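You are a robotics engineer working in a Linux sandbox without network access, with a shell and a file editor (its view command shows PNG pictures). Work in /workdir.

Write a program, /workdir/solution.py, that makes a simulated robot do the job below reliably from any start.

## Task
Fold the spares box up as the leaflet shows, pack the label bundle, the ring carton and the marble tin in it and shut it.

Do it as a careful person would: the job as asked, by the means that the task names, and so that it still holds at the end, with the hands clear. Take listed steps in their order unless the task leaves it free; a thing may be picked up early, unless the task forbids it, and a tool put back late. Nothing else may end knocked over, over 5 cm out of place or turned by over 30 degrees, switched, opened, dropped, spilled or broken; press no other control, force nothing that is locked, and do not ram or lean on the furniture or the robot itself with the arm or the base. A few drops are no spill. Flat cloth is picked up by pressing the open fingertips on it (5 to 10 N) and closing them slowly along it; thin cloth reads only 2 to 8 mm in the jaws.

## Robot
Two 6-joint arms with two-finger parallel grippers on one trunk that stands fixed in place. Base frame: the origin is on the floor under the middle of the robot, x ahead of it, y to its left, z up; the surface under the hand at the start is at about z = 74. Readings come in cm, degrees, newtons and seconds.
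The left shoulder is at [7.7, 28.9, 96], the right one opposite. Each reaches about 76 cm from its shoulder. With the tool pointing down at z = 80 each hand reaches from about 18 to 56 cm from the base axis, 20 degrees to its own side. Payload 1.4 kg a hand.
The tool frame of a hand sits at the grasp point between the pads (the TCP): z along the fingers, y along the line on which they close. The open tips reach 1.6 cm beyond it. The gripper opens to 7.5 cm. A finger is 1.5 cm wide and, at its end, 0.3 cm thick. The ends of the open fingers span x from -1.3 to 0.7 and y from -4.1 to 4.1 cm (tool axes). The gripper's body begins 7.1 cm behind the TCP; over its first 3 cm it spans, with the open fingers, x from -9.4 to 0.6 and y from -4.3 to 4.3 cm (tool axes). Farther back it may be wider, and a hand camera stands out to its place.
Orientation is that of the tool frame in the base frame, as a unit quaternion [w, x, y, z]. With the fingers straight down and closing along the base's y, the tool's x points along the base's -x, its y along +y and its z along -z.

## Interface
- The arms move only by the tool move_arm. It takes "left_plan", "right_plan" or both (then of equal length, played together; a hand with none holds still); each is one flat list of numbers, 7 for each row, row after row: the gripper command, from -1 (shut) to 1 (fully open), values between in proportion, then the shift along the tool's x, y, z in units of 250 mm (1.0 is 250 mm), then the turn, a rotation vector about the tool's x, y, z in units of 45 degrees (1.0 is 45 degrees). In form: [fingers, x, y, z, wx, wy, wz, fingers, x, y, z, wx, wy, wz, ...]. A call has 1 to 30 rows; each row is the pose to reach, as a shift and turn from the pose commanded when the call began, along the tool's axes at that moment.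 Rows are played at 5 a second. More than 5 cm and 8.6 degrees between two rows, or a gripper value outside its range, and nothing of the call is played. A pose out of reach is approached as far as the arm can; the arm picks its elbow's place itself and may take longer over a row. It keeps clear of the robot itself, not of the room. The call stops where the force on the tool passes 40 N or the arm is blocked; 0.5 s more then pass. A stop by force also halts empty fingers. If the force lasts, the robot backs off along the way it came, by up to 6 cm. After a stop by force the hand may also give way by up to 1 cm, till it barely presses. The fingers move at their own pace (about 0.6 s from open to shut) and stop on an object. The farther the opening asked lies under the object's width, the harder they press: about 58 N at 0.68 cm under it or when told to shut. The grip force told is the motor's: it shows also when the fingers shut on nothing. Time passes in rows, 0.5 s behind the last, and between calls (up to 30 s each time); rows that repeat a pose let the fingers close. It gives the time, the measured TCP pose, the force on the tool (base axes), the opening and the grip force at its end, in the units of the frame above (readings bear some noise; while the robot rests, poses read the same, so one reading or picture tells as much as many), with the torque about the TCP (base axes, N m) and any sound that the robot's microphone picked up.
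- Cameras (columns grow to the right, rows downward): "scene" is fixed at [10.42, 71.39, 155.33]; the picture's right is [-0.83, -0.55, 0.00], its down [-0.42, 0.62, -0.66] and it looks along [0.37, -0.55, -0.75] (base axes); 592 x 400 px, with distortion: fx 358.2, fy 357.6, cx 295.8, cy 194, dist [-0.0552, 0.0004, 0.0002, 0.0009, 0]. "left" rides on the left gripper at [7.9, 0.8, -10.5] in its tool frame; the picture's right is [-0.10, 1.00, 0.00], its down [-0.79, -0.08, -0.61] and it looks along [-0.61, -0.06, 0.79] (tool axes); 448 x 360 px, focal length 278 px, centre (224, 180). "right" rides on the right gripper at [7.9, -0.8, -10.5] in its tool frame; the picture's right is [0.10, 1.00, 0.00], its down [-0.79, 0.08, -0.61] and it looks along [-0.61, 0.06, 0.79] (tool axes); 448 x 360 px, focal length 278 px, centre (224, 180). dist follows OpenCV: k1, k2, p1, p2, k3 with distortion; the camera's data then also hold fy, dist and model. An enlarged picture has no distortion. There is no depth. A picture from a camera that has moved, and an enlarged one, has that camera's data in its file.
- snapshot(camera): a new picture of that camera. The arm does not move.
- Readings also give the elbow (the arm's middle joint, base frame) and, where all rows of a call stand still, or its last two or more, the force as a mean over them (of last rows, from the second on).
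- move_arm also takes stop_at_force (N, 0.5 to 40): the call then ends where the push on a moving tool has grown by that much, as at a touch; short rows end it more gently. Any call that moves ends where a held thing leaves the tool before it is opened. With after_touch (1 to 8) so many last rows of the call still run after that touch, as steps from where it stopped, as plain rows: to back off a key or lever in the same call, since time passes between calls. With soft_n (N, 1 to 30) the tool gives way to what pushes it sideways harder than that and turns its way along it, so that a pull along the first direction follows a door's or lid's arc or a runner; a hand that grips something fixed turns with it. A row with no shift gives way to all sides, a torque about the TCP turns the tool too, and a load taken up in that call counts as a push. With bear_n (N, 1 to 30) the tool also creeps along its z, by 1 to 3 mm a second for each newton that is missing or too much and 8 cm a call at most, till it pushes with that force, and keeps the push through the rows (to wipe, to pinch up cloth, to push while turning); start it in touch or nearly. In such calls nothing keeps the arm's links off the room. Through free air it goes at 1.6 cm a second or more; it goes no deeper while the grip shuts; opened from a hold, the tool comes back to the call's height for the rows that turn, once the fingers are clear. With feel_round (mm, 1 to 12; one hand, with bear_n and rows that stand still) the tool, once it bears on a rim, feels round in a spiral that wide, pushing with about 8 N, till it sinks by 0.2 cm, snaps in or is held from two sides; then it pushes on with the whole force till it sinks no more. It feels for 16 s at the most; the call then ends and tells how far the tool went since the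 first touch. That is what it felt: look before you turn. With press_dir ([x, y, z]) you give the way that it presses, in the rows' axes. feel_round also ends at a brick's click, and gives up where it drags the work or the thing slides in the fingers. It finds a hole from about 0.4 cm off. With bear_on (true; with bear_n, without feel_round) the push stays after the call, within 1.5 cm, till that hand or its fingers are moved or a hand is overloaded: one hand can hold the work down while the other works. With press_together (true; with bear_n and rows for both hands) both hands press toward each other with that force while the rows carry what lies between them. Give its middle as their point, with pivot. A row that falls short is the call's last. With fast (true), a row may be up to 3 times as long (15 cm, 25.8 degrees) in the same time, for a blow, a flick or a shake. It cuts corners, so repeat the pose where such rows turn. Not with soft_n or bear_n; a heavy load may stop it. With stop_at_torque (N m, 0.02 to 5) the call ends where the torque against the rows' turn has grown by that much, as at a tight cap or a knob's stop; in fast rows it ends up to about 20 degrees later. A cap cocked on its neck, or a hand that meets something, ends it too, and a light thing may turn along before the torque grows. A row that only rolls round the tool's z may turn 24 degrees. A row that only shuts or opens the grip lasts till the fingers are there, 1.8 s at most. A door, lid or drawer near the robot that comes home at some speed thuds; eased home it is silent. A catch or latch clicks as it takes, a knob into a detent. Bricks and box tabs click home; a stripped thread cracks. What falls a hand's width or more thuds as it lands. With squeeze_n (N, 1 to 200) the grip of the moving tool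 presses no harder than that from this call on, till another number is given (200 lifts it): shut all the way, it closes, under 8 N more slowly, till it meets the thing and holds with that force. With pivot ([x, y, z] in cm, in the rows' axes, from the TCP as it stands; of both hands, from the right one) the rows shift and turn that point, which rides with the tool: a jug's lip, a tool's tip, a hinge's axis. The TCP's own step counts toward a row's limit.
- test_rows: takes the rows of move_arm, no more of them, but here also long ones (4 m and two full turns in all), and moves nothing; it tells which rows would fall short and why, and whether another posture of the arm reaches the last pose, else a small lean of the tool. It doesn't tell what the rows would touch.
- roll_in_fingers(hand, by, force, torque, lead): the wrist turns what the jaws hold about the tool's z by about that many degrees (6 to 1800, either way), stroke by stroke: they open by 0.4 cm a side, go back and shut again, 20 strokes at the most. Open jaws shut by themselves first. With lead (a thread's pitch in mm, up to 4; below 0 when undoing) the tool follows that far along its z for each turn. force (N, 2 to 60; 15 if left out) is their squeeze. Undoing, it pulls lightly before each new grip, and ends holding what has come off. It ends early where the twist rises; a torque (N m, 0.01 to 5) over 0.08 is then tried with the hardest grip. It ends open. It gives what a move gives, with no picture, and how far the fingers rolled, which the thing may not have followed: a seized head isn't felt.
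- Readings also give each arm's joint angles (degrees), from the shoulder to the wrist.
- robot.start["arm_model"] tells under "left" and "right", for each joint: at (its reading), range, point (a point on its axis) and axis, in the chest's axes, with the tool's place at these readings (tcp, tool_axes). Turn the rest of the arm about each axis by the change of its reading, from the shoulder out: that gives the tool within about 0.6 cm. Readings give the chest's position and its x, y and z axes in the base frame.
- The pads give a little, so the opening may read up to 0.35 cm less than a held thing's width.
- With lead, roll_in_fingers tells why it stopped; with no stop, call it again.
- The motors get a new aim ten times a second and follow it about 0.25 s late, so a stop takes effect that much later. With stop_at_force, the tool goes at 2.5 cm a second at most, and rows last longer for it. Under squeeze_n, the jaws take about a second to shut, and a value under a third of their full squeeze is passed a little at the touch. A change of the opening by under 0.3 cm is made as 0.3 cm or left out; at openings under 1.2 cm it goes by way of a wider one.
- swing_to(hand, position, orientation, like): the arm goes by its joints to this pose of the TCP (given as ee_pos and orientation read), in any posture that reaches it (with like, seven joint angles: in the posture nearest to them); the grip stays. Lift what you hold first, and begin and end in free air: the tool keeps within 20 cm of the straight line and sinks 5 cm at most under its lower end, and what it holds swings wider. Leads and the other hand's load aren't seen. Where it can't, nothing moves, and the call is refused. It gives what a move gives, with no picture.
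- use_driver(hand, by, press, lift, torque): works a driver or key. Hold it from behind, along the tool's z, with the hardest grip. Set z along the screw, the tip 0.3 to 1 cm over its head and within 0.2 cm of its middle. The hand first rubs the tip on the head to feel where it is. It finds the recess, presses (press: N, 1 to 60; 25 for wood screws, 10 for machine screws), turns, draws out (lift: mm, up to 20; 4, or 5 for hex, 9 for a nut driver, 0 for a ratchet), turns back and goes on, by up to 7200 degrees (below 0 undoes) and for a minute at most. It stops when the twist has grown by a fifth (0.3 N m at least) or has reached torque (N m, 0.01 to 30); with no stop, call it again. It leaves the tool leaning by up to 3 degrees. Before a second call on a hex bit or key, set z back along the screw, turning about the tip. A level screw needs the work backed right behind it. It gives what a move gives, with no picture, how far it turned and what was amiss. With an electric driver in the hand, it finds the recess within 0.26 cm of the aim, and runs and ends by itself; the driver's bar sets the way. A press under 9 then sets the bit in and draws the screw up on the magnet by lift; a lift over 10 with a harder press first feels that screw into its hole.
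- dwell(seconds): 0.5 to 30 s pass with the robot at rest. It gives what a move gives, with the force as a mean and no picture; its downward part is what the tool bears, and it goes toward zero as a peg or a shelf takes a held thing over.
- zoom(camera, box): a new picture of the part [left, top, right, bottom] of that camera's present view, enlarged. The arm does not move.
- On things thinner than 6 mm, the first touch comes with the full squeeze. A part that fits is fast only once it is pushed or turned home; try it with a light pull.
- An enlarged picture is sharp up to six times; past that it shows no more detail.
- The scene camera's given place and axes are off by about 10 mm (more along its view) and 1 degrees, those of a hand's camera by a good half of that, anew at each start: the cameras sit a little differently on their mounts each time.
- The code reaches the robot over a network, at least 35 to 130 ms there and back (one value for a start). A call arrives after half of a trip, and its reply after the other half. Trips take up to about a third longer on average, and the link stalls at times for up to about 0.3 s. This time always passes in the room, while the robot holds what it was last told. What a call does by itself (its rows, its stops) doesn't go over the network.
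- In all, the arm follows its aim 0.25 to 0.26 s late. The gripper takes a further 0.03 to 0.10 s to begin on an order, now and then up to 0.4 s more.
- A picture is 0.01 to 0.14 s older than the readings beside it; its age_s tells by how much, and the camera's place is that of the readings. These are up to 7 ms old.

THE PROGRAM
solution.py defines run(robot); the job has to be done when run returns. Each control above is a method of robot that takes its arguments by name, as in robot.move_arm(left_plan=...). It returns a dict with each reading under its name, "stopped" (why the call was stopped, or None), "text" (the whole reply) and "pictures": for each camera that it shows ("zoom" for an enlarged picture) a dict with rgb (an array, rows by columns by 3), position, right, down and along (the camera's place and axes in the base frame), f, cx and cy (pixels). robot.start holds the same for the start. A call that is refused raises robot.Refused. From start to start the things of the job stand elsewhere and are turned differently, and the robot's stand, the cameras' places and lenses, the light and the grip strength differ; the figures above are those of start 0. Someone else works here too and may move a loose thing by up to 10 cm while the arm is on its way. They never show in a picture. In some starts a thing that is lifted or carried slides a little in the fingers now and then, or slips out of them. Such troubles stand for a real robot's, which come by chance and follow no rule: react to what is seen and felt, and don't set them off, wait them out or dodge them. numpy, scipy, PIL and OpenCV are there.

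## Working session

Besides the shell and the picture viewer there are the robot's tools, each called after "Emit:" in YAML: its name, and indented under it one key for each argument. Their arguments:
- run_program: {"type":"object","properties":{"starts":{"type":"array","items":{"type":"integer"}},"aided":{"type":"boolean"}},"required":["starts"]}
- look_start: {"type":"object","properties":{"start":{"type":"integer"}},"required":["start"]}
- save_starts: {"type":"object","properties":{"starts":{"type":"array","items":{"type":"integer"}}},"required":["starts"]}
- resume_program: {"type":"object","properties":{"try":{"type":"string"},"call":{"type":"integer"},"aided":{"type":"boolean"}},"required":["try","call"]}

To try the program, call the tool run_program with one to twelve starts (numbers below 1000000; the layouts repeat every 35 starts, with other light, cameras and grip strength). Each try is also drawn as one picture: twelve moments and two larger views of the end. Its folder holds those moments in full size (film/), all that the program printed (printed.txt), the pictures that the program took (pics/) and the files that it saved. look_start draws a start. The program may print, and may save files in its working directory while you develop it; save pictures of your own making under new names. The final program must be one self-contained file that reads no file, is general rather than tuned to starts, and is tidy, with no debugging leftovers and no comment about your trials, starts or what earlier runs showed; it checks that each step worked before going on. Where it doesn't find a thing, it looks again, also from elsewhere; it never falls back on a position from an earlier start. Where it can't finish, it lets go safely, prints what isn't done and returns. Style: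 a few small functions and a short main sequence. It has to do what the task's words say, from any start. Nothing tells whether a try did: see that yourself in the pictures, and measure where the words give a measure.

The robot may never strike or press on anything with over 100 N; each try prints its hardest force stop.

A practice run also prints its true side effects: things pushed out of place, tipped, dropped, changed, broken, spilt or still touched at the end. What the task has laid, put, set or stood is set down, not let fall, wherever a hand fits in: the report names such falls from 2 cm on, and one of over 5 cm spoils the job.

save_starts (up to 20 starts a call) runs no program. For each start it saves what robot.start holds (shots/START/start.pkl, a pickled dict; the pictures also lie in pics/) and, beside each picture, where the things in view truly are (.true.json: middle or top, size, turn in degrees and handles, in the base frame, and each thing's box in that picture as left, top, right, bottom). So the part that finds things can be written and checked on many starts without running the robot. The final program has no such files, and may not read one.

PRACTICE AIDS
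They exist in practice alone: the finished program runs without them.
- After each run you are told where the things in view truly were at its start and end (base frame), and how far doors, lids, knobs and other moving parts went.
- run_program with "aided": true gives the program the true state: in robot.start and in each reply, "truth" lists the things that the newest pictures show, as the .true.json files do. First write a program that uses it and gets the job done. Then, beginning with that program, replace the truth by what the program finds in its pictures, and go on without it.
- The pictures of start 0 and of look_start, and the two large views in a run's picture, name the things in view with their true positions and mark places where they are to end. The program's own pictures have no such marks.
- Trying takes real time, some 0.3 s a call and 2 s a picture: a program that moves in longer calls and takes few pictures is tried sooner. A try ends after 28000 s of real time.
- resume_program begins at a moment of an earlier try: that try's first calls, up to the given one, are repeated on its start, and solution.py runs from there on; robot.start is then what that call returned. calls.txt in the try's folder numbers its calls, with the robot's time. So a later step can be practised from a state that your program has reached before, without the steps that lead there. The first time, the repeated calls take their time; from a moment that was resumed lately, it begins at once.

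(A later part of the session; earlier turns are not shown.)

```bash
cd /workdir; cat parts/1_geo.py parts/3_ctl.py parts/4_cal.py
```

```text
"""Fold the spares box as its leaflet shows, pack the three things in it and shut it.

Lengths are in cm, angles in degrees, forces in N. The box frame has its origin under the middle
of the box's floor, x across the box and y toward the lid.
"""
from collections import namedtuple
from contextlib import suppress
from functools import partial
from itertools import product

import cv2
import numpy as np
from scipy.optimize import least_squares
from scipy.spatial.transform import Rotation

TABLE = 74.0
UP = np.array([0.0, 0.0, 1.0])


class Stuck(Exception):
    """A step of the job could not be done."""


# ---------------------------------------------------------------- frames

def turn(vector):
    """The rotation matrix of a rotation vector."""
    return Rotation.from_rotvec(np.radians(vector)).as_matrix()


def turned(matrix):
    """The rotation vector of a rotation matrix."""
    return np.degrees(Rotation.from_matrix(matrix).as_rotvec())


def heading(angle):
    return np.array([np.cos(np.radians(angle)), np.sin(np.radians(angle)), 0.0])


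def bearing(vector):
    return np.degrees(np.arctan2(vector[1], vector[0]))


def wrap(angle):
    return (angle + 180) % 360 - 180


class Frame:
    """A rigid motion; call it to map points."""

    def __init__(self, R=np.eye(3), t=(0, 0, 0)):
        self.R, self.t = np.asarray(R, float), np.asarray(t, float)

    def __call__(self, *point):
        return np.asarray(point[0] if len(point) == 1 else point, float) @ self.R.T + self.t

    def __matmul__(self, other):
        return Frame(self.R @ other.R, self(other.t))

    @property
    def inv(self):
        return Frame(self.R.T, -self.R.T @ self.t)

    @property
    def yaw(self):
        return bearing(self.R[:, 0])

    def toward(self, other, share):
        return Frame(self.R @ turn(share * turned(self.R.T @ other.R)), self.t + share * (other.t - self.t))


def on_table(x, y, yaw):
    return Frame(turn(yaw * UP), (x, y, TABLE))


def pointing(roll, lean=0.0, toward=0.0):
    """Fingers down with the tool's x along the bearing roll, their tips then swung toward a bearing."""
    return turn(lean * heading(toward - 90)) @ turn(roll * UP) @ np.diag([1.0, -1.0, -1.0])


# ---------------------------------------------------------------- the arms' geometry

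SHOULDER = {"left": np.array([6.0, 30.0, 96.0]), "right": np.array([6.0, -30.0, 96.0])}
UPPER_ARM, FOREARM, WRIST, CRANK = 26.4, 25.22, 7.39, 13.76
HAND = np.array([4.43, 0.0, 16.63])
LOWEST = np.array([-140, -88, 22, -88, -88, -118])
HIGHEST = np.array([140, 118, 175, 88, 88, 118])
HAND_CORNERS = np.array([(x, s * y, z) for s in (-1, 1) for x, y, z in (
    (0.6, 4, 1.6), (0.6, 6.2, -4), (-9.2, 6.2, -4), (-9.2, 6.2, -7), (0.6, 6.2, -7), (9.5, 2, -10.5), (9.9, 1.8, -12.9))])
CHEST = (16.6, 88)


def joints_for(side, tool):
    """The joint angles that give a tool frame; a place out of reach gives a straight arm."""
    wrist = tool(-HAND) - SHOULDER[side]
    swing = bearing(wrist)
    out, along = heading(swing), tool.R[:, 2]
    pitch = np.arctan2(along @ out, along[2]) % (2 * np.pi)
    r, z = wrist @ out - 2.0 - WRIST * np.sin(pitch), wrist[2] - WRIST * np.cos(pitch)
    elbow = np.arccos(np.clip((r * r + z * z - UPPER_ARM ** 2 - FOREARM ** 2) / (2 * UPPER_ARM * FOREARM), -1, 1))
    lift = np.arctan2(r, z) - np.arctan2(FOREARM * np.sin(elbow), UPPER_ARM + FOREARM * np.cos(elbow))
    normal = out * np.cos(pitch) - UP * np.sin(pitch)
    roll = np.arctan2(np.cross(normal, tool.R[:, 0]) @ along, normal @ tool.R[:, 0])
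    tilt = np.arcsin(np.clip(along @ heading(swing + 90), -1, 1))
    return np.degrees([0, lift, elbow, pitch - lift - elbow, tilt, roll]) + [swing, 0, CRANK, -CRANK, 0, 0]


def chain(side, joints):
    """The tool frame at these joint angles, each joint's axis and a point on it."""
    out, across = heading(joints[0]), heading(joints[0] + 90)
    pitch, (tilt, roll) = sum(joints[1:4]), np.radians(joints[4:])

    def way(angle):
        return out * np.sin(np.radians(angle)) + UP * np.cos(np.radians(angle))

    links = [SHOULDER[side], 2.0 * out, UPPER_ARM * way(joints[1]), FOREARM * way(joints[1] + joints[2] - CRANK),
             WRIST * way(pitch), np.zeros(3)]
    points, normal = np.cumsum(links, axis=0), way(pitch + 90)
    z = way(pitch) * np.cos(tilt) + across * np.sin(tilt)
    x = normal * np.cos(roll) + np.cross(z, normal) * np.sin(roll)
    R = np.column_stack([x, np.cross(z, x), z])
    return Frame(R, points[-1] + R @ HAND), np.array([UP, across, across, across, -normal, z]), points


def leeway(side, tool):
    """How far the joints stay from their limits at this tool frame."""
    joints = joints_for(side, tool)
    return min(np.min(joints - LOWEST), np.min(HIGHEST - joints))


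def clear_of_chest(tool):
    """The tool frame, moved forward as far as the robot needs to keep the hand off its chest."""
    corners = tool(HAND_CORNERS)
    return Frame(t=(np.max(CHEST[0] - corners[corners[:, 2] < CHEST[1], 0], initial=0), 0, 0)) @ tool


# ---------------------------------------------------------------- moving the arms

OPEN = 7.5
TIP = 1.6
MOST_GIVE = 11.8
STIFFNESS = np.array([80.0, 80.0, 80.0, 12.0, 10.0, 10.0])
FLAW_SPREAD = np.array([2, 2, 2, 3.5, 3, 3] + [0.7] * 3 + [0.6] * 3 + [3, 3, 0.5, 0.4])
Way = namedtuple("Way", "tool width push step", defaults=[np.zeros(3), 1.0])


def way(point, R, width=OPEN, finger=0, push=(0, 0, 0), step=2.5):
    """A waypoint with a fingertip (finger -1 or 1 along the tool's y; 0 for their middle) at a point.

    There the hand is to push with the given force; it gets there in rows of step cm.
    """
    return Way(Frame(R, point - R @ (0, finger * width / 2, TIP)), width, np.asarray(push, float), step)


def pose_in(reply, side):
    w, x, y, z = reply[side + "_orientation"]
    return Frame(Rotation.from_quat([x, y, z, w]).as_matrix(), reply[side + "_ee_pos"])


def outreach(joints):
    return (UPPER_ARM * np.sin(np.radians(joints[1])) + FOREARM * np.sin(np.radians(joints[1] + joints[2] - CRANK))) / 40


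def bent(joints, flaws):
    """How far the true joint angles lie from their readings."""
    return flaws[:6] + np.eye(6)[1] * (0.9 + flaws[15]) * outreach(joints)


def true_tool(side, joints, flaws):
    return Frame(t=flaws[12:15]) @ chain(side, joints + bent(joints, flaws))[0]


class Arm:
    """One arm: its readings, its commanded pose and the flaws that set the true hand apart from the readings.

    The flaws are six joint offsets, the camera's shift and turn on its mount, the arm's shift and its sag.
    """

    def __init__(self, side, start):
        self.side, self.flaws, self.slack = side, np.zeros(len(FLAW_SPREAD)), np.zeros(6)
        self.mount = pose_in(start, side).inv @ stated_camera(start["pictures"][side])
        self.read(start)
        self.restart()

    def read(self, reply):
        self.joints = joints_for(self.side, pose_in(reply, self.side))
        self.width, self.force = reply[self.side + "_gripper_width"], np.array(reply[self.side + "_force"])
        self.holding = reply[self.side + "_grasp_force"] > 2.5 and self.width > 0.12

    def restart(self):
        """Take the present pose as the commanded one."""
        self.command = chain(self.side, self.joints)[0]
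        self.goal = Way(self.tool, self.width, np.zeros(3), 1.0)

    @property
    def tool(self):
        return true_tool(self.side, self.joints, self.flaws)

    @property
    def camera(self):
        return self.tool @ nudged(self.mount, self.flaws[6:12])

    def tip(self, finger=0):
        return self.tool(0, finger * self.width / 2, TIP)

    def joints_at(self, tool):
        """The joints' readings when the hand truly is at this tool frame."""
        joints = joints_for(self.side, Frame(t=-self.flaws[12:15]) @ tool)
        return joints - bent(joints, self.flaws)

    def crowding(self, tool):
        """By how much the robot would keep the hand from this tool frame, for fear of its chest."""
        read = chain(self.side, self.joints_at(tool))[0]
        return clear_of_chest(read).t[0] - read.t[0]

    def unwound(self, route):
        """The route with a waypoint halfway through each big turn, so that the wrist goes the way round that it can."""
        ways = []
        for start, goal in zip([self.goal, *route], route):
            if np.linalg.norm(turned(start.tool.R.T @ goal.tool.R)) > 100:
                halfway = chain(self.side, (joints_for(self.side, start.tool) + joints_for(self.side, goal.tool)) / 2)[0]
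                ways.append(goal._replace(tool=Frame(halfway.R, (start.tool.t + goal.tool.t) / 2)))
            ways.append(goal)
        return ways

    def counts(self, route):
        """The number of rows for each leg of a route."""
        legs = [(start.tool.inv @ goal.tool, goal.step) for start, goal in zip([self.goal, *route], route)]
        return [int(max(np.linalg.norm(leg.t), np.linalg.norm(turned(leg.R)) / 2.7) / step) + 1 for leg, step in legs]

    def rows(self, route, counts):
        """Commanded poses that lead along the route, with the joints' friction and give allowed for."""
        rows, reached = [(self.command, self.goal.width)], self.joints
        for goal, count in zip(route, counts):
            start, self.goal = self.goal, goal
            for share in np.arange(1, count + 1) / count:
                joints = self.joints_at(start.tool.toward(goal.tool, share))
                self.slack, reached = np.clip(self.slack + (joints - reached) / 0.2, -1, 1), joints
                tool, axes, points = chain(self.side, joints)
                torques = np.cross(axes, tool(0, 0, TIP) - points) @ (start.push + share * (goal.push - start.push)) / 100
                friction = np.array([0.25, 0.3 + 1.1 * outreach(joints), 0.75, 0.8, 0.8, 0.9])
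                give = np.degrees(torques / STIFFNESS)
                give *= MOST_GIVE / max(MOST_GIVE, *abs(give), np.linalg.norm(chain(self.side, joints + give)[0].t - tool.t))
                aim = joints + self.slack * friction + give
                aim, last = clear_of_chest(chain(self.side, np.clip(aim, LOWEST + 1, HIGHEST - 1))[0]), rows[-1][0]
                parts = int(max(np.linalg.norm(aim.t - last.t) / 4.9, np.linalg.norm(turned(last.R.T @ aim.R)) / 8.5)) + 1
                rows += [(last.toward(aim, k / parts), start.width + share * (goal.width - start.width))
                         for k in range(1, parts + 1)]
        return rows[1:]

    def plan(self, rows):
        numbers = []
        for pose, width in rows:
            step = self.command.inv @ pose
            numbers += [np.clip(2 * width / OPEN - 1, -1, 1), *step.t / 25, *turned(step.R) / 45]
        self.command = rows[-1][0]
        return [float(number) for number in numbers]


class Bench:
    """The robot, with what is known of the table (its near edge) and of the box (its place and its hinge angles)."""

    def __init__(self, robot):
        self.robot, self.stopped, self.edge = robot, None, 0
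        self.box, self.angles, self.locked, self.clicks = None, {}, (), 0
        self.left, self.right = Arm("left", robot.start), Arm("right", robot.start)

    def take(self, reply):
        for arm in (self.left, self.right):
            arm.read(reply)
        self.clicks += reply["text"].count("click")
        return reply

    def move(self, arm, *route, **options):
        return self.move_both({arm: arm.unwound(route)}, **options)

    def move_both(self, routes, in_step=False, **options):
        counts = {arm: arm.counts(route) for arm, route in routes.items()}
        rows = {arm: arm.rows(route, np.max(list(counts.values()), 0) if in_step else counts[arm])
                for arm, route in routes.items()}
        count = max(map(len, rows.values()))
        for first in range(0, count, 30):
            plans = {arm.side + "_plan": arm.plan((own + own[-1:] * count)[first:min(first + 30, count)])
                     for arm, own in rows.items()}
            reply = self.take(self.robot.move_arm(**plans, **options))
            if reply["stopped"] or "short by" in reply["text"]:
                for arm in (self.left, self.right):
                    arm.restart()
                self.stopped = reply["stopped"] or ("the arms would meet" if "other arm" in reply["text"] else "a pose was out of reach")
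                raise Stuck(self.stopped)

    def work(self, routes):
        """Move the hands in step with card between their fingers; if the card gives way and so ends the call, go on."""
        goals = {arm: [routes.get(arm, [arm.goal])[-1]] * 3 for arm in (self.left, self.right)}
        for attempt in (routes, goals, goals):
            try:
                return self.move_both(attempt, in_step=True)
            except Stuck as why:
                if "held thing" not in str(why):
                    raise
        raise Stuck("the card keeps leaving the fingers")

    def grip(self, arm, squeeze):
        """Shut the fingers with this force, and wait till they have met something or each other."""
        for attempt in range(4):
            self.move(arm, *[arm.goal._replace(width=0)] * 6, squeeze_n=squeeze)
            if arm.holding or arm.width < 0.12:
                break

    def release(self, arm, by=2.5):
        self.move(arm, *[Way(arm.tool, min(arm.width + by, OPEN))] * 4)

    def lift_clear(self, arm, aside):
        """Open a hand that may hold something, and take it up and by so much toward its own side."""
        if 0.12 < arm.width < OPEN - 0.3:
            with suppress(Stuck):
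                self.release(arm, OPEN)
        shift = (0, aside * np.sign(SHOULDER[arm.side][1]), max(TABLE + 12 - arm.tip()[2], 0))
        with suppress(Stuck):
            self.move(arm, Way(Frame(t=shift) @ arm.tool, arm.width, step=1.2 + aside / 2))

    def recover(self):
        """After a stop the robot's aim is known only roughly: lift the hands, a shut one last, and give it a new one."""
        if self.stopped:
            arms = sorted((self.left, self.right), key=lambda arm: -arm.width)
            for aside in (0, 4, 7):
                if self.stopped:
                    self.stopped = None
                    for arm in arms:
                        self.lift_clear(arm, aside)
            for arm in arms:
                arm.restart()
                x, y, z, w = Rotation.from_matrix(arm.command.R).as_quat()
                with suppress(self.robot.Refused):
                    self.take(self.robot.swing_to(hand=arm.side, position=arm.command.t.tolist(), orientation=[w, x, y, z]))

    def wait(self, seconds):
        return self.take(self.robot.dwell(seconds=seconds))

    def picture(self, camera):
        return self.robot.snapshot(camera=camera)["pictures"][camera]

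    def look(self, arm):
        """A picture from a hand's camera, with that camera's true frame and the part that the hand leaves clear."""
        picture = self.picture(arm.side)
        return dict(picture, camera=arm.camera, clear=past_fingers(picture, arm.tool.inv @ arm.camera, arm.width))


# ---------------------------------------------------------------- finding the blank and gauging the arms

FINGERTIPS = np.array([[0.55, -3.97, 1.4], [0.55, 3.97, 1.4]])
PARKED = {"left": (31, 39, 91), "right": (31, -34, 91)}
GAUGE_VIEWS = {
    "left": [(50, 22, 81, 165, 30, -100), (33, 32, 81, 140, 35, 110), (31, 35, 84, 100, 25, -40), (31, 7, 84, 85, 30, -70),
             (32, -2, 84, 125, 25, 40), (30, 15, 81, 200, 35, -140), (35, 18, 81, 245, 25, 60), (44, 35, 87, 270, 15, 110)],
    "right": [(49, -16, 88, 245, 25, 100), (42, 1, 82, 295, 25, 130), (30, -5, 80, 320, 35, 110), (29, -8, 83, 275, 25, 70),
              (36, -13, 83, 225, 25, 60), (34, 2, 82, 240, 30, 0), (40, 14, 80, 220, 30, 100), (31, 9, 85, 155, 10, 40)],
}


def park(bench, *arms):
    """Take the hands up and then back to their own sides."""
    routes = {}
    for arm in arms:
        tool, place = arm.goal.tool, np.array(PARKED[arm.side])
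        routes[arm] = [way(np.r_[tool(0, 0, TIP)[:2], max(tool.t[2], 86)], tool.R, arm.goal.width),
                       way(place, pointing(bearing(place - SHOULDER[arm.side]) + 180), step=3)]
    bench.move_both(routes)


def sight(bench, arm, picture, sweep):
    """Where the picture of the flat blank puts the arm's camera in the box frame, and how firmly; None if unclear."""
    rough, frames = aim_camera(picture, bench.box.inv @ arm.camera, sweep), folded({})
    x, information, matched = fit_edges(picture, lambda x: (nudged(rough, x), frames), [2] * 3 + [4] * 3, (14, 8, 5, 3, 3))
    if len(matched) < 60:
        return None
    doubt = np.linalg.inv(information + 1e-3 * np.eye(6)) + np.diag([0.08] * 3 + [0.15] * 3) ** 2
    return arm.joints, nudged(rough, x), np.linalg.cholesky(np.linalg.inv(doubt)).T


def solve_flaws(bench, arm, sights, pictures, box_spread):
    """Fit the arm's flaws and the box's place to these sights; gives the number of sights that agree.

    The flaws mainly turn the hand: in front of the shoulder its place is read about right.
    """
    ahead = joints_for(arm.side, way(SHOULDER[arm.side] * (0, 0.8, 0) + (38, 0, TABLE), pointing(180)).tool)
    tips = fingertip_pixels(pictures) if len(pictures) > 5 else None
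    spread = np.r_[FLAW_SPREAD, box_spread * np.array([1, 1, 2])]

    def box_at(x):
        return on_table(*(bench.box.t[:2] + x[16:18]), bench.box.yaw + x[18])

    def misses(x):
        mount, parts = nudged(arm.mount, x[6:12]), []
        drift = true_tool(arm.side, ahead, x).t - chain(arm.side, ahead)[0].t
        for joints, seen, weight in sights:
            camera = box_at(x).inv @ true_tool(arm.side, joints, x) @ mount
            parts.append(weight @ np.r_[camera.t - seen.t, turned(camera.R @ seen.R.T)])
        if tips is not None:
            parts.append(1.5 * (pixels(pictures[0], mount.inv(FINGERTIPS)) - tips).ravel())
        return np.concatenate(parts + [x / spread, drift[:2] / 0.4])

    x = np.r_[arm.flaws, 0, 0, 0]
    for loss in ("soft_l1", "cauchy"):
        x = least_squares(misses, x, loss=loss, f_scale=1.5, x_scale=spread, ftol=1e-3).x
    agreeing = np.sum(np.abs(misses(x)[:6 * len(sights)]).reshape(-1, 6).max(1) < 8)
    arm.flaws, bench.box = x[:16], box_at(x)
    arm.goal = arm.goal._replace(tool=arm.tool)
    return agreeing


def gauge(bench, arm, box_spread):
    """Look at the flat blank from many sides to learn where the hand truly is; tells whether enough views agree."""
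    sights, pictures, agreeing = [], [], 0
    for view in GAUGE_VIEWS[arm.side]:
        bench.move(arm, way(np.array(view[:3]), pointing(*view[3:])))
        pictures.append(bench.look(arm))
        seen = sight(bench, arm, pictures[-1], 10 if len(sights) < 3 else 5)
        if seen:
            sights.append(seen)
            agreeing = solve_flaws(bench, arm, sights, pictures, box_spread)
    park(bench, arm)
    return agreeing >= 5


def reaching(arm, point, roll=None, toward=None, least=0, margin=22):
    """An orientation with the least lean at which the arm reaches the point in comfort."""
    outward = bearing(point - SHOULDER[arm.side])
    for lean in range(least, 50, 3):
        R = pointing(outward + 180 if roll is None else roll, lean, outward if toward is None else toward)
        if joints_for(arm.side, Frame(t=-arm.flaws[12:15]) @ way(point, R).tool)[2] > LOWEST[2] + margin:
            break
    return R


def view_blank(bench, arm, box_spread=2.5):
    """Look down on the flat blank; tells whether it lies about where expected."""
    point = bench.box(-3, 9, 17) if arm.side == "left" else bench.box(-3, -15, 15)
    point[0] = max(point[0], 31)
    bench.move(arm, way(point, reaching(arm, point, margin=35), step=3))
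    picture = bench.look(arm)
    seen = sight(bench, arm, picture, 10)
    return seen is not None and solve_flaws(bench, arm, [seen], [picture], box_spread) == 1


def find_blank(bench):
    pictures = bench.robot.start["pictures"]
    for attempt in range(3):
        guesses = [search_blank(picture, stated_camera(picture)) for picture in pictures.values()]
        for bench.box, score in sorted(guesses, key=lambda guess: -guess[1]):
            if score > 0.3 and abs(bench.box.yaw) < 70 and view_blank(bench, bench.left):
                return
        bench.move(bench.left, way(np.array([34 + 5 * attempt, 26 - 12 * attempt, 96]), pointing(180)))
        pictures = {camera: bench.picture(camera) for camera in ("scene", "left")}
    raise Stuck("the box's blank wasn't found")


def slide(bench, spots, start, target, beyond=0, posture=reaching, press=8):
    """Slide something from one frame to another under the shut fingers, which press on spots of it (its own frame).

    The fingers go some cm beyond, to make up for slipping; one that has less far to go presses less.
    """
    longest = max(1.0, *(np.linalg.norm(target(spot) - start(spot)) for spot in spots.values()))
    places = [start.toward(target, share) for share in np.linspace(0, 1 + beyond / max(longest, 2), 6)]

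    def at(arm, place, height, push=(0, 0, 0), step=1.0):
        return way(place(spots[arm]) + height * UP, posture(arm, place(spots[arm]) + 4 * UP), 0, 0, push, step)

    bench.move_both({arm: [at(arm, start, 7, step=3), at(arm, start, 2, step=2), at(arm, start, 0, -4 * UP, 0.7)] for arm in spots})
    routes = {}
    for arm, spot in spots.items():
        level, shift = arm.tip()[2] - start(spot)[2], target(spot) - start(spot)
        weight = press * (0.55 + 0.45 * np.linalg.norm(shift) / longest)
        push = weight * (0.6 * shift / max(np.linalg.norm(shift), 1.0) - UP)
        routes[arm] = [at(arm, start, level, -weight * UP)] + [at(arm, place, level, push) for place in places + places[-1:] * 2]
    bench.move_both(routes, in_step=True)
    bench.move_both({arm: [Way(arm.tool, 0, -2 * UP, 1), Way(Frame(t=8 * UP) @ arm.tool, 0, np.zeros(3), 2)] for arm in spots})


def lay_out(bench, target):
    """Bring the flat blank to where both hands can work on it."""
    for beyond in (0.4, 0.8, 1.5, 2):
        if np.linalg.norm((bench.box.t - target.t) * (1, 0.5, 0)) < 0.8 and abs(bench.box.yaw - target.yaw) < 2.5:
            return
        slide(bench, {arm: (np.clip(1.2 * (32 - bench.box(0, y, 0)[0]), 0, 7.5), y, 0)
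                      for arm, y in ((bench.left, 18), (bench.right, -16.3))}, bench.box, target, beyond)
        bench.box = target
        park(bench, bench.right)
        if not view_blank(bench, bench.left):
            raise Stuck("the blank was lost from sight")
```

```bash
cd /workdir; cat parts/7_pack.py parts/4z_survey.py; cat dev.py full.py
```

```text
# ---------------------------------------------------------------- the three things

Thing = namedtuple("Thing", "name length width height tints spot")
THINGS = (Thing("label bundle", 9.2, 3.7, 1.8, [(-4.4, 6.8, -2.4), (2, 0, -2)], (0, 4.2, 180)),
          Thing("ring carton", 7.0, 4.6, 2.1, [(2.2, -3.4, 1.2), (2, -2, 0)], (4.1, -1.7, 180)),
          Thing("marble tin", 5.5, 5.5, 2.1, [(-3, 0, 3)], (-4.0, -1.9, 270)))
LOOKOUTS = ((28, -13, 96, 180, 14, 180), (44, -11, 94, 185, 6, 5), (50, -18, 97, 180, 26, 0), (38, -22, 94, 180, 0, 0),
            (28, -26, 97, 260, 14, 0), (34, -26, 97, 230, 0, 0), (30, -8, 92, 260, 10, 170), (38, -2, 90, 215, 20, 50),
            (52, -10, 90, 190, 20, 10))
CELL = 0.2
PLAN = np.dstack(np.meshgrid(np.arange(10, 86, CELL), np.arange(-40, 26, CELL), TABLE + 1))
ROSE = np.array([heading(angle) for angle in range(0, 360, 15)])
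GRIP_LEAN, LIFT = 20, 7.6


def stances(thing):
    """The thing as it lies flat and, unless it is round, as it lies on its side."""
    return [thing, thing._replace(width=thing.height, height=thing.width)][:1 + (thing.length > thing.width)]


def outline(thing, margin=0.0):
    """Points round a thing's foot, in its own frame."""
    half = np.array([thing.length, thing.width, 0]) / 2 + (margin, margin, 0)
    return ROSE * half if thing.length == thing.width else ROSE / abs(ROSE).max(1, keepdims=True) * half


def from_above(picture, image):
    """An image that goes with a hand's picture, as a plan of the table."""
    return sample(np.float32(image), pixels(picture, picture["camera"].inv(PLAN)))


def find_thing(picture, thing, tolerance):
    """The frame on the table of the patch in the picture that has the thing's colour and outline; None if there is none."""
    light = np.log(blurred(picture["rgb"], 0.7) + 8)
    tinted = from_above(picture, np.all(light @ np.transpose(thing.tints) > 1, -1) * picture["clear"]) > 0.5
    count, patches = cv2.connectedComponents(np.uint8(blurred(tinted, 5) > 0.12))
    eye, body, found = picture["camera"].t, np.r_[outline(thing), outline(thing) + thing.height * UP], [(tolerance, None)]

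    def extent(place):
        rays = on_table(*place)(body) - eye
        return ((eye + rays * (TABLE + 1 - eye[2]) / rays[:, 2:]) @ ROSE.T).max(0)

    for patch in range(1, count):
        cells = PLAN[(patches == patch) & tinted]
        if 0.2 < len(cells) * CELL ** 2 / (thing.length * max(thing.width, thing.height)) < 2.5:
            seen = np.percentile(cells @ ROSE.T, 99.8, axis=0) + CELL
            for yaw in (20, 65, 110, 155):
                fit = least_squares(lambda place: extent(place) - seen, (*cells.mean(0)[:2], yaw), x_scale=(1, 1, 15))
                found.append((np.sqrt(np.mean(fit.fun ** 2)), on_table(*fit.x)))
    return min(found, key=lambda item: item[0])[1]


def look_from(bench, view):
    bench.move(bench.right, way(np.array(view[:3]), pointing(*view[3:]), step=3.5), squeeze_n=200)
    return bench.look(bench.right)


def table_edge(picture):
    """How far from the robot the table begins, which is redder than the floor; 0 if that is nearer than the picture shows."""
    redness = blurred(from_above(picture, np.log(blurred(picture["rgb"], 1) + 8)) @ (1, -0.5, -0.5), 3)
    seen = blurred(from_above(picture, picture["clear"]), 2) > 0.9
    steps = (redness[:, 12:] - redness[:, :-12]) * seen[:, 12:] * seen[:, :-12] * (PLAN[:, 6:-6, 0] < 41)
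    steps = np.percentile(steps[abs(PLAN[:, 0, 1] + 14) < 14], 55, axis=0)
    return PLAN[0, 6 + steps.argmax(), 0] if steps.max() > 0.1 else 0


def look_for(bench, thing):
    """Find a thing with the right hand's camera, from one lookout after another."""
    for stance, view in product(stances(thing), LOOKOUTS):
        place = find_thing(look_from(bench, view), stance, 0.7)
        if place:
            return place
    raise Stuck(f"the {thing.name} wasn't found")


def look_closely(bench, thing, place, R):
    """Hang the open hand over a thing, tilted if the light glares on it; gives its stance and its exact place."""
    for tilt in (0, 20, -15):
        tilted = R @ turn((0, tilt, 0))
        bench.move(bench.right, way(place.t + 3 * UP - 8 * tilted[:, 2], tilted, step=3))
        picture = bench.look(bench.right)
        for stance in stances(thing):
            seen = find_thing(picture, stance, 0.55)
            if seen and np.linalg.norm(seen.t - place.t) < 4:
                return stance, seen
    raise Stuck(f"the {thing.name} isn't where it was seen")


def grip_for(arm, thing, place, least=2):
    """The handiest orientation in which the arm can take a thing at this place and lift it; None if there is none."""
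    def ease(R):
        tools = [way(place.t + rise * UP, R).tool for rise in (0, LIFT)]
        room = min(leeway(arm.side, chain(arm.side, arm.joints_at(tool))[0]) for tool in tools)
        return min(room, 16) - 100 * arm.crowding(tools[0]) - 2 * R[1, 0]

    rolls = np.arange(180, 300, 15) if thing.length == thing.width else place.yaw + np.array([0, 180])
    best = max((pointing(roll, GRIP_LEAN, roll + 180) for roll in rolls), key=ease)
    return best if ease(best) + 2 * best[1, 0] > least else None


def room_on_table(bench, thing, place):
    """A plan of how far each spot is from anything on the table but this thing; below 0 where no bare table is seen."""
    bare = np.all(abs(place.inv(PLAN)[..., :2]) < (thing.length / 2 + 1.5, thing.width / 2 + 1.5), -1)
    for view in LOOKOUTS[:4]:
        picture = look_from(bench, view)
        light, seen = from_above(picture, np.log(blurred(picture["rgb"], 1.5) + 8)), from_above(picture, picture["clear"]) > 0.9
        odd = light - np.median(light[seen & (abs(PLAN[..., 1] + 14) < 8)], axis=0)
        bare |= seen & (abs(odd @ np.transpose([(6, -6, 0), (0, 6, -6), (-2, 0, 3.5)])).max(-1) < 1)
    bare = np.uint8(blurred(bare, 2) > 0.65)
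    return (cv2.distanceTransform(bare, cv2.DIST_L2, 3) - cv2.distanceTransform(1 - bare, cv2.DIST_L2, 3)) * CELL


def lies_well(bench, thing, place, needed, margin=0.0):
    """Whether the thing is off the spots that the box needs, and can be gripped."""
    return not needed(place(outline(thing, margin))) and grip_for(bench.right, thing, place, 12 + 4 * margin) is not None


def free_place(bench, thing, place, needed, pull):
    """A place where the thing lies well, by a short and clear way; with pull, rather one near the robot."""
    room, corners = room_on_table(bench, thing, place), place(outline(thing))
    shifts = np.array([(x, y, 0) for x in range(-26, 15) for y in range(-18, 15)])
    shifts = shifts[np.all((place.t + shifts)[:, :2] > np.minimum(place.t[:2], (max(32, bench.edge + 5), -17)) - 0.1, 1)]
    shifts = shifts[np.linalg.norm(shifts, axis=1) > 2.9]
    gaps = [sample(room, (corners + share * shifts[:, None] - PLAN[0, 0]) / CELL).min(1) for share in (0.2, 0.4, 0.6, 0.8, 1)]
    costs = np.linalg.norm(shifts, axis=1) - 6 * np.minimum(gaps[-1], 3) - 10 * np.minimum(np.min(gaps, 0), 1.5) + 3 * pull * shifts[:, 0]
    targets = (Frame(t=shift) @ place for shift in shifts[np.argsort(costs)])
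    return next((target for target in targets if lies_well(bench, thing, target, needed, 0.8)), place)


def drag(bench, thing, place, needed, pull=False):
    """Draw a thing to a free place under the shut fingers."""
    def posture(arm, point):
        return turn((0, np.interp(point[0], (22, 29), (20, 0)), 0)) @ reaching(arm, point, 275, margin=12)

    target = free_place(bench, thing, place, needed, pull)
    thing, place = look_closely(bench, thing, place, posture(bench.right, place.t + 2 * UP))
    spot = place.R.T @ heading(bearing(place.t - SHOULDER["right"])) * 0.9 + thing.height * UP
    slide(bench, {bench.right: spot}, place, Frame(place.R, target.t), posture=posture, press=5)


def make_room(bench, thing, needed, pull=False):
    """Draw a thing to where it lies well, unless it does already; gives its place."""
    for attempt in range(4):
        place = look_for(bench, thing)
        if lies_well(bench, thing, place, needed):
            return place
        drag(bench, thing, place, needed, pull)
    raise Stuck(f"the {thing.name} couldn't be drawn clear")


def clear_table(bench, needed):
    """Make all three things lie well: the nearest first, and so that room is left for those farther out."""
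    places = {}
    for thing in THINGS:
        with suppress(Stuck):
            places[thing.name] = look_for(bench, thing)
    waiting = [thing for thing in THINGS if thing.name in places and not lies_well(bench, thing, places[thing.name], needed)]
    waiting.sort(key=lambda thing: places[thing.name].t[0])
    for thing in waiting:
        tried(bench, make_room, bench, thing, needed, thing is not waiting[-1])
    return not waiting


def pick(bench, thing, place):
    """Grip a thing gently, across its width."""
    arm = bench.right
    thing, place = look_closely(bench, thing, place, grip_for(arm, thing, place))
    R, width = grip_for(arm, thing, place), min(thing.width + 2.9, OPEN)
    if R is None:
        raise Stuck(f"the {thing.name} can't be gripped where it lies")
    bench.move(arm, way(place.t + (thing.height + 3.5) * UP, R, width), way(place.t + (thing.height + 1.2) * UP, R, width, step=0.9))
    aim = place.t + (place.t - arm.tip()) * (1, 1, 0)
    for height, highest in ((thing.height - 1.1, thing.height - 0.6), (0.1, 1.1)):
        bench.move(arm, *[way(aim + height * UP, R, width, push=-1.5 * UP, step=0.9)] * 2)
        if arm.tip()[2] > TABLE + highest:
            raise Stuck(f"the fingers don't get down beside the {thing.name}")
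    bench.move(arm, way(place.t, R, width))
    bench.grip(arm, 10)
    if abs(arm.width - thing.width) > 0.8:
        raise Stuck(f"the {thing.name} isn't in the fingers")


def put(bench, thing):
    """Carry the gripped thing over the wall, set it down on the box's floor and let it go."""
    arm, (x, y, roll) = bench.right, thing.spot
    spot, R = bench.box(x, y, CARD), bench.box.R @ pointing(roll, GRIP_LEAN, roll + 180)
    bench.move(arm, Way(Frame(t=LIFT * UP) @ arm.goal.tool, 0, step=1.6), way(spot + 7.2 * UP, R, 0, step=2))
    bench.move(arm, way(spot + 1.5 * UP, R, 0, step=1.2), *[way(spot, R, 0, push=-2 * UP, step=0.5)] * 3)
    width = arm.width + 1.3
    bench.move(arm, *[way(spot, R, width)] * 4, way(spot + 3 * UP, R, width, step=1), way(spot + 9 * UP, R, width), squeeze_n=200)


def is_packed(bench, thing):
    """Look into the box, and tell whether the thing lies there."""
    bench.move(bench.right, way(bench.box(-3, -2, 11), bench.box.R @ pointing(195), step=3))
    picture = bench.look(bench.right)
    places = [(stance, find_thing(picture, stance, 0.7)) for stance in stances(thing)]
    return any(place and np.all(abs(bench.box.inv(place(outline(stance)))[:, :2] - (0, 0.6)) < (9.2, 7.0)) for stance, place in places)


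def pack(bench, thing):
    def needed(points):
        return within(bench.box.inv(points), 2.5)[0].any() and not within(bench.box.inv(points))[0].all()

    park(bench, bench.left)
    place = make_room(bench, thing, needed)
    if tried(bench, pick, bench, thing, place):
        put(bench, thing)
    elif np.linalg.norm(look_for(bench, thing).t - place.t) < 1.5:
        drag(bench, thing, place, needed)


# ---------------------------------------------------------------- measuring the half-folded box

class View:
    """A hand's picture as maps of how clear its edges are and which way they run, blurred more and less."""

    def __init__(self, picture):
        rgb = blurred(picture["rgb"], 0.9)
        paper = (rgb[..., 2] > 0.86 * rgb[..., 1]) & (rgb[..., 1] > 1.3 * np.median(rgb[..., 1]))
        usable = picture["clear"] * (1 - 0.7 * cv2.dilate(np.float32(paper), np.ones((9, 9))))
        down, across = np.gradient(np.log(rgb + 12), axis=(0, 1))
        doubled = ((across + 1j * down) ** 2).mean(-1)
        doubled /= abs(doubled) + 0.03 ** 2
        layers = np.float32(np.dstack([doubled.real, doubled.imag]))
        self.picture, self.camera, self.change = picture, picture["camera"], np.zeros(6)
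        self.maps = {blur: np.dstack([gain * (blurred(layers * usable[..., None], blur) - blurred(layers * usable[..., None], blur + 5)), usable])
                     for blur, gain in ((FINE, 1.6), (COARSE, 4.0))}

    def expected_edges(self, box, angles, frames, blur):
        """Short pieces (from, to; box frame) of the edges that this view should show, weighted so that no line counts twice."""
        camera, bends = box.inv @ self.camera, np.array([angles.get(name, 0) for name in PANELS])
        ends = np.array([place_points(frames, EDGE_PANEL, EDGE_POINT + k * np.cross(UP, EDGE_NORMAL)) for k in (0, 0.5)])
        weights = np.where(EDGE_BEYOND < 0, 1, np.interp(bends[EDGE_PANEL], (15, 45), (0, 1)))
        at, ahead = np.complex64(pixels(self.picture, camera.inv(ends)) @ (1, 1j))
        shown = (weights > 0) & (abs(at - (224 + 135j)) < 270) & (card_depth(frames, camera.t, ends[0], -0.1) > 0.993)
        at, run, weights = at[shown], (ahead - at)[shown] + 1e-6, np.float32(weights[shown])
        apart = (at[:, None] - at) / run
        crowd = np.maximum(1 - abs(apart.real), 0) * np.maximum(1 - abs(apart.imag * run) / (2 * blur + 3.5), 0) @ weights
        return ends[0, shown], ends[1, shown], weights / np.maximum(crowd, 1)

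    def support(self, edges, R, t, blur):
        """How many pixels of these edges the picture shows, for each place (R, t) of the box."""
        R, t = self.camera.R.T @ R, self.camera.inv(t)
        at, ahead = (pixels(self.picture, part @ R.swapaxes(-1, -2) + t[:, None]) for part in edges[:2])
        run, seen = (ahead - at) @ (1, 1j) + 1e-6, sample(self.maps[blur], at)
        return (-(seen[..., :2] @ (1, 1j) * run.conj() / run).real - 0.13 * seen[..., 2]) * abs(run) @ edges[2]


FINE, COARSE = 1.2, 4
SQUARE = np.mgrid[-4:5, -4:5].reshape(2, -1).T / 4
RANGES = {"side": (-6, 97), "ear": (-45, 110), "wing": (-6, 112)}
HINGE_PAIRS = (("front", "top"), ("top", "inner"), ("back", "lid"))


def possible(angles):
    return all(np.clip(angle, *RANGES.get(name[0], (-6, 99))) == angle for name, angle in angles.items())


class Fit:
    """A guess at the box's place and hinge angles, to be improved against views of it."""

    def __init__(self, pictures, box, angles):
        self.views, self.box, self.angles, self.first = [View(picture) for picture in pictures], box, angles, angles

    def score(self, angles, blur, places=None):
        frames, places = folded(angles), places or (self.box.R[None], self.box.t[None])
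        doubt = 0.8 * sum(min(abs(angle - self.first.get(name, 0)), 25) for name, angle in angles.items())
        return sum(view.support(view.expected_edges(self.box, angles, frames, blur), *places, blur) for view in self.views) - doubt

    def shift(self, reach, twist, count, blur):
        grid = np.stack(np.meshgrid(*[np.linspace(-1, 1, count)] * 2, np.linspace(-1, 1, count // 2 | 1)), -1).reshape(-1, 3)
        R, t = turn(np.outer(twist * grid[:, 2], UP)) @ self.box.R, self.box.t + grid * (reach, reach, 0)
        parts = np.array_split(np.arange(len(grid)), len(grid) // 2000 + 1)
        scores = np.concatenate([self.score(self.angles, blur, (R[part], t[part])) for part in parts])
        best = np.argmax(scores - 40 * (blur == COARSE) * np.linalg.norm(grid, axis=1))
        self.box = Frame(R[best], t[best])

    def aim(self, reach=1.2, blur=FINE):
        """Let each camera turn, circle the box and roll a little, as its place is known only roughly."""
        for view in self.views:
            stated, edges = view.picture["camera"], view.expected_edges(self.box, self.angles, folded(self.angles), blur)
            (x, y, z, tilt, pan, roll), orbit = np.eye(6), np.degrees(1 / np.linalg.norm(stated.t - self.box(0, 5, 2)))
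            for ways in ((tilt, pan), (0.7 * (x - orbit * pan), 0.7 * (y + orbit * tilt)), (0.6 * z, roll), (tilt / 2, pan / 2)):
                changes = view.change + reach * SQUARE @ ways
                R, t = stated.R @ turn(changes[:, 3:]), stated(changes[:, :3])
                back = view.camera.R @ R.swapaxes(1, 2)
                scores = view.support(edges, back @ self.box.R, np.einsum("nij,nj->ni", back, self.box.t - t) + view.camera.t, blur)
                best = np.argmax(scores - changes ** 2 @ (20, 20, 20, 6, 6, 6))
                view.change, view.camera = changes[best], Frame(R[best], t[best])

    def bend(self, blur, names, changes):
        """Try these changes of one hinge's angle, or pairs of changes of two."""
        guesses = [{**self.angles, **{name: self.angles.get(name, 0) + part for name, part in zip(names, np.ravel(change))}}
                   for change in changes]
        self.angles = max(filter(possible, guesses), key=lambda guess: self.score(guess, blur)[0], default=self.angles)

    def improve(self, worked, loose, reach):
        self.shift(reach, min(2.5 * reach, 20), int(3.4 * reach) | 1, COARSE)
        self.shift(0.6, 2, 7, FINE)
        self.aim(2, COARSE)
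        self.aim()
        pairs = [pair for pair in HINGE_PAIRS if pair[0] in worked and pair[1] in worked]
        for pair in pairs:
            self.bend(COARSE, pair, np.mgrid[-98:99:7, -99:100:11].reshape(2, -1).T)
        for name in worked:
            self.bend(COARSE, [name], np.arange(-120, 121, 4))
        for changes, blur in ((np.arange(-15, 16, 3), COARSE), (np.arange(-4, 5), FINE)):
            for name in loose:
                self.bend(blur, [name], changes)
            for pair in pairs:
                self.bend(blur, pair, np.outer(changes, (2, -2)))
            self.shift(0.45, 1, 7, FINE)
            self.aim()
        self.merit = self.score(self.angles, FINE)[0]
        return self


def measure_box(bench, pictures, expected):
    """Update the box's place and hinge angles; the hinges in expected have been worked on and may stand anyhow."""
    loose = [name for name in PANELS if name in expected or (abs(bench.angles.get(name, 0)) > 3 and name not in bench.locked)]
    fits = []
    for reach, twist, enough in ((4, 0, 500), (12, 0, 320), (12, 35, 450), (12, -35, 0)):
        for guess in (expected, {})[:1 + bool(expected)]:
            fits.append(Fit(pictures, bench.box @ Frame(turn(twist * UP)), {**bench.angles, **guess}).improve(expected, loose, reach))
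            fits[-1].merit += 15 * (guess is expected) - 2 * abs(twist)
        best = max(fits, key=lambda fit: fit.merit)
        if best.merit > enough:
            break
    if best.merit < 250:
        raise Stuck("the box isn't made out in the pictures")
    bench.box, bench.angles = best.box, best.angles
    return best


def look_down(bench, arm, y):
    """The waypoint from which a hand's camera looks down on the box, from beyond its own end."""
    point, s = bench.box(0, y, 17), 1 if arm.side == "left" else -1
    toward = bearing(bench.box(6, y - 10, 0) - point) if s > 0 else None
    return way(point, reaching(arm, point, bench.box.yaw + 180 - 80 * s, toward, 16), 0, step=3)


def survey(bench, expected={}):
    """Look at the box with both hands' cameras, and update its place and hinge angles."""
    views = {bench.left: 33 if bench.box.t[1] < 9 else 18, bench.right: -14}
    bench.move_both({arm: arm.unwound([look_down(bench, arm, y)]) for arm, y in views.items()})
    measure_box(bench, [bench.look(arm) for arm in views], expected)


import sys,pickle,numpy as np,cv2,traceback,time
import core; from core import *
np.set_printoptions(precision=2,suppress=True,linewidth=200)
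_log=open('log.txt','w')
def log(*a): print(*a,file=_log,flush=True)
def fm(v): return ','.join('%.1f'%x for x in v)
class D: truth={}; verbose=True; last=None; n0=0
def short(n): return ''.join(w[0] for w in n.split())+('d' if n=='lid' else '')
def tru(r):
    T={t['name'].replace('spares box ',''):t for t in r.get('truth',[])}
    if T: D.now=T; D.truth.update(T)
def angs():
    x=D.now.get('spares box'); s=f"[{fm(x['centre'][:2])} {x['yaw']:g}{' T%g'%x['tilt'] if x['tilt'] else ''}] " if x else ''
    ch=[]
    for n,t in D.now.items():
        if 'now' in t and abs(t['now']-D.shown.get(n,0))>0.9: ch.append(short(n)+'=%.0f'%t['now']); D.shown[n]=t['now']
    if s==D.shown.get(0): s=''
    elif s: D.shown[0]=s
    return s+' '.join(ch)
D.shown={}; D.now={}
_take=Bench.take; _mb=Bench.move_both; _pic=Bench.picture; _wait=Bench.wait
def ideal(a):
    j=joints_for(a.side,a.goal.tool); return j-bent(j,a.flaws)
def take(b,r):
    tru(r); D.last=r; _take(b,r)
    for l in r['text'].split('\n'):
        if any(w in l.lower() for w in ('click','thud','sound','crack','heard')): log('SOUND',l[:150])
    if MOCK:
        for a in (b.left,b.right): a.joints=ideal(a)
    return r
def caller():
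    f=sys._getframe(2)
    while f.f_code.co_name in ('move','work'): f=f.f_back
    return f.f_code.co_name[:9]
def mb(b,routes,**k):
    try: told=_mb(b,routes,**k)
    except Stuck as e: log('STUCK',str(e)[:200],[l[-110:] for l in D.last['text'].split('\n') if 'short' in l]); why(b,routes); raise
    if D.verbose and b.box is not None and caller() not in ('survey','park'):
        log(D.n0+b.robot._n,caller(),*[f"{a.side[0]} {fm(b.box.inv(a.tip()))} e{fm(b.box.R.T@(a.tip()-a.goal.tool(0,0,TIP)))} F{','.join('%.0f'%v for v in b.box.R.T@a.force)} w{a.width:.1f}" for a in routes],angs())
    return told
D.rows={}; _plan=Arm.plan
def plan(a,rows): D.rows[a.side]=rows; return _plan(a,rows)
Arm.plan=plan
def why(b,routes):
    import re,coll; m=re.search(r'\(row (\d+): the arm would meet',D.last['text'])
    if not m: return
    P={a.side:(D.rows[a.side][int(m.group(1))-1] if a in routes else D.rows[a.side][-1])[0] for a in (b.left,b.right)}
    log('model gap',coll.dist(*[coll.parts(h,P[h].t,P[h].R,7.5) for h in P]),*[h[0]+' '+fm(P[h].t)+' j'+fm(joints_for(h,P[h])) for h in P])
def pic(b,c):
    r=b.robot.snapshot(camera=c); tru(r); p=r['pictures'][c]
    D.pics.append(dict(cam=c,pic=p,camera=getattr(b,c).camera if c!='scene' else None,box=b.box,angles=dict(b.angles),truth=dict(D.now),n=D.n0+b.robot._n,hands={a.side:(a.tool,a.width) for a in (b.left,b.right)}))
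    x=angs()
    if x and D.verbose: log('  pic',x)
    return p
def wait(b,s):
    r=_wait(b,s)
    if D.verbose: log('wait',angs())
    return r
D.pics=[]
Bench.take=take; Bench.move_both=mb; Bench.picture=pic; Bench.wait=wait
def see(b,tag='',c=(0,0,3),r=20):
    p=D.scene; Y=stated_camera(p).inv(b.box(*c)); u,v=pixels(p,Y); w=p['f']*r/Y[2]
    x=b.robot.zoom(camera='scene',box=[int(max(0,u-w)),int(max(0,v-w*.67)),int(min(592,u+w)),int(min(400,v+w*.67))]); tru(x)
    if not MOCK: D.pics.append(dict(cam='zoom',pic=x['pictures']['zoom'],box=b.box,angles=dict(b.angles),truth=dict(D.truth),n=D.n0+b.robot._n,hands={a.side:(a.tool,a.width) for a in (b.left,b.right)}))
    log('see',tag,angs())
def state(tag=''): log(tag,{short(n):round(t['now']) for n,t in D.truth.items() if abs(t.get('now',0))>.9})
def save(b,tag):
    r=b.robot; b.robot=None; n=D.n0+r._n; pickle.dump((b,D.scene,n,D.truth),open(f'ck_{tag}.pkl','wb')); b.robot=r; log('CK',tag,n)
def load(robot,path,call=None):
    b,D.scene,n,D.truth=pickle.load(open('/workdir/'+path,'rb')); b.robot=robot; b.stopped=None; b.clicks=getattr(b,"clicks",0); b.edge=getattr(b,"edge",0); b.locked=getattr(b,"locked",()); D.n0=(call or n)-robot._n; b.take(robot.start); return b
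def fresh(robot):
    D.scene=robot.start['pictures']['scene']; tru(robot.start); D.n0=-robot._n; return Bench(robot)
def truebox(b):
    t=D.truth['spares box']; return on_table(*t['centre'][:2],t['yaw'])
def guard(f):
    def run(robot):
        try: f(robot)
        except Exception: log(*[f'{f.name}:{f.lineno}' for f in traceback.extract_tb(sys.exc_info()[2])][1:],repr(sys.exc_info()[1])[:200])
        pickle.dump(D.pics,open('pics.pkl','wb'))
    return run
def mockup(b):
    import os
    b.box=on_table(float(os.environ.get('XC',37.5)),float(os.environ.get('YC',15)),0); park(b,b.left,b.right)
    if not os.environ.get('FF'): core.STIFFNESS[:]=1e9
MOCK=sys.argv[0].endswith('mock.py')

NAMES={'front wall':'front','wall top':'top','inner wall':'inner','back wall':'back','lid':'lid'}
def tname(n):
    w=n.split(); sg=-1 if 'left' in w else 1
    if 'side' in w: return ('side',sg)
    if 'ear' in w: return ('ear',sg,-1 if 'front' in w else 1)
    if 'wing' in w: return ('wing',sg)
    if 'flap' in w: return 'flap'
    return NAMES.get(n)
def tangles(T=None): return {tname(n):t['now'] for n,t in (T or D.truth).items() if 'now' in t and tname(n)}
def cheat(b,tag=''):
    if MOCK: return
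    see(b,tag)
    if not hasattr(b,'off'): b.off=b.box@truebox(b).inv; log('off',fm(b.box.t-truebox(b).t),b.box.yaw-truebox(b).yaw)
    b.box=b.off@truebox(b); b.angles=tangles()

def measure_cheat(b,pics):
    if MOCK: return
    for p in D.pics[-len(pics):]: p['survey']=True
    v=D.verbose; D.verbose=False; x=b.robot.zoom(camera='scene',box=[0,0,592,400]) if False else None
    if not hasattr(b,'off'): b.off=b.box@truebox(b).inv; log('off',fm(b.box.t-truebox(b).t),b.box.yaw-truebox(b).yaw)
    b.box=b.off@truebox(b); b.angles=tangles(); D.now=dict(D.truth); D.verbose=v
    for p,q in zip(D.pics[-len(pics):],pics): p['true']=(b.box,dict(b.angles)); p['pic']=q
    D.shown=dict(D.seen); log(D.n0+b.robot._n,'survey',angs()); D.seen=dict(D.shown)
D.seen={}

def auto(robot,pattern):
    import glob
    def gap(p):
        b=pickle.load(open(p,'rb'))[0]
        return sum(np.abs(a.joints-joints_for(a.side,pose_in(robot.start,a.side))).sum() for a in (b.left,b.right))
    ps=sorted(glob.glob('/workdir/runs/'+pattern)); p=min(ps,key=gap); log('loaded',p[14:],'%.2f'%gap(p))
    b=load(robot,p[9:]); D.now=dict(D.truth); angs(); D.seen=dict(D.shown); return b

_ft=core.find_thing
def ft(p,t,tol):
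    f=_ft(p,t,tol); x=D.now.get(t.name)
    if f or D.verbose: log('  find',t.name[:5],fm([*f.t[:2],f.yaw]) if f else None,'true',fm([*x['centre'],x['yaw'],x['tilt']]) if x else None); return f
core.find_thing=ft
_fp=core.free_place
def fp(*a):
    f=_fp(*a); log('  target',fm(f.t[:2])); return f
core.free_place=fp
_room=core.room_on_table
def room(b,t,p):
    r=_room(b,t,p); np.save('room_%03d.npy'%(D.n0+b.robot._n),np.float16(r)); return r
core.room_on_table=room

_measure=core.measure_box
def nm(k): return k if isinstance(k,str) else k[0][0]+''.join('-+'[v>0] for v in k[1:])
def measure_log(b,pics,expected):
    if MOCK: return
    prior=(b.box,dict(b.angles)); f=_measure(b,pics,expected)
    for p,q in zip(D.pics[-len(pics):],pics): p['pic']=q; p['fit']=(b.box,dict(b.angles)); p['expected']=expected; p['locked']=b.locked
    if 'spares box' not in D.truth:
        log(D.n0+b.robot._n,'survey m%.0f'%f.merit,fm([*b.box.t[:2],b.box.yaw]),*['%s=%.0f'%(nm(k),v) for k,v in b.angles.items() if k in expected or abs(v-prior[1].get(k,0))>6]); return f
    if not hasattr(b,'off'): b.off=b.box@truebox(b).inv; log('off',fm(b.box.t-truebox(b).t),b.box.yaw-truebox(b).yaw)
    tb=b.off@truebox(b); ta=tangles(); t=D.truth['spares box']
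    for p in D.pics[-len(pics):]: p['true']=(tb,ta)
    e=np.r_[tb.inv(b.box.t)[:2],b.box.yaw-tb.yaw]
    log(D.n0+b.robot._n,'survey m%.0f'%f.merit,fm([*b.box.t[:2],b.box.yaw]),*(['ERR',fm(e)] if max(abs(e)/(.6,.6,1.8))>1 else []),*(['T%g'%t['tilt']] if t['tilt'] else []),
        *['%s=%.0f(%+.0f)'%(nm(k),v,b.angles.get(k,0)-v) for k,v in ta.items() if (k in expected and not(k[0]=='ear' and v<0)) or abs(b.angles.get(k,0)-v)>8 or abs(v-D.prev.get(k,0))>15]); D.prev=ta
    return f
D.prev={}
core.measure_box=measure_log
_tried=core.tried
def tried_log(b,step,*a):
    ok=_tried(b,step,*a)
    if not ok: log('NOTE broken off')
    return ok
core.tried=tried_log
def steps(b,first='set_up',last='shut_box'):
    names=[f.__name__ for f in STEPS.values()]
    for n in names[names.index(first):names.index(last)+1]:
        D.verbose=n!='set_up'; getattr(core,n)(b); save(b,n)
import sys; sys.path.insert(0,'/workdir')
from dev import *
@guard
def run(robot):
    b=fresh(robot); steps(b); park(b,b.left,b.right); state()
```

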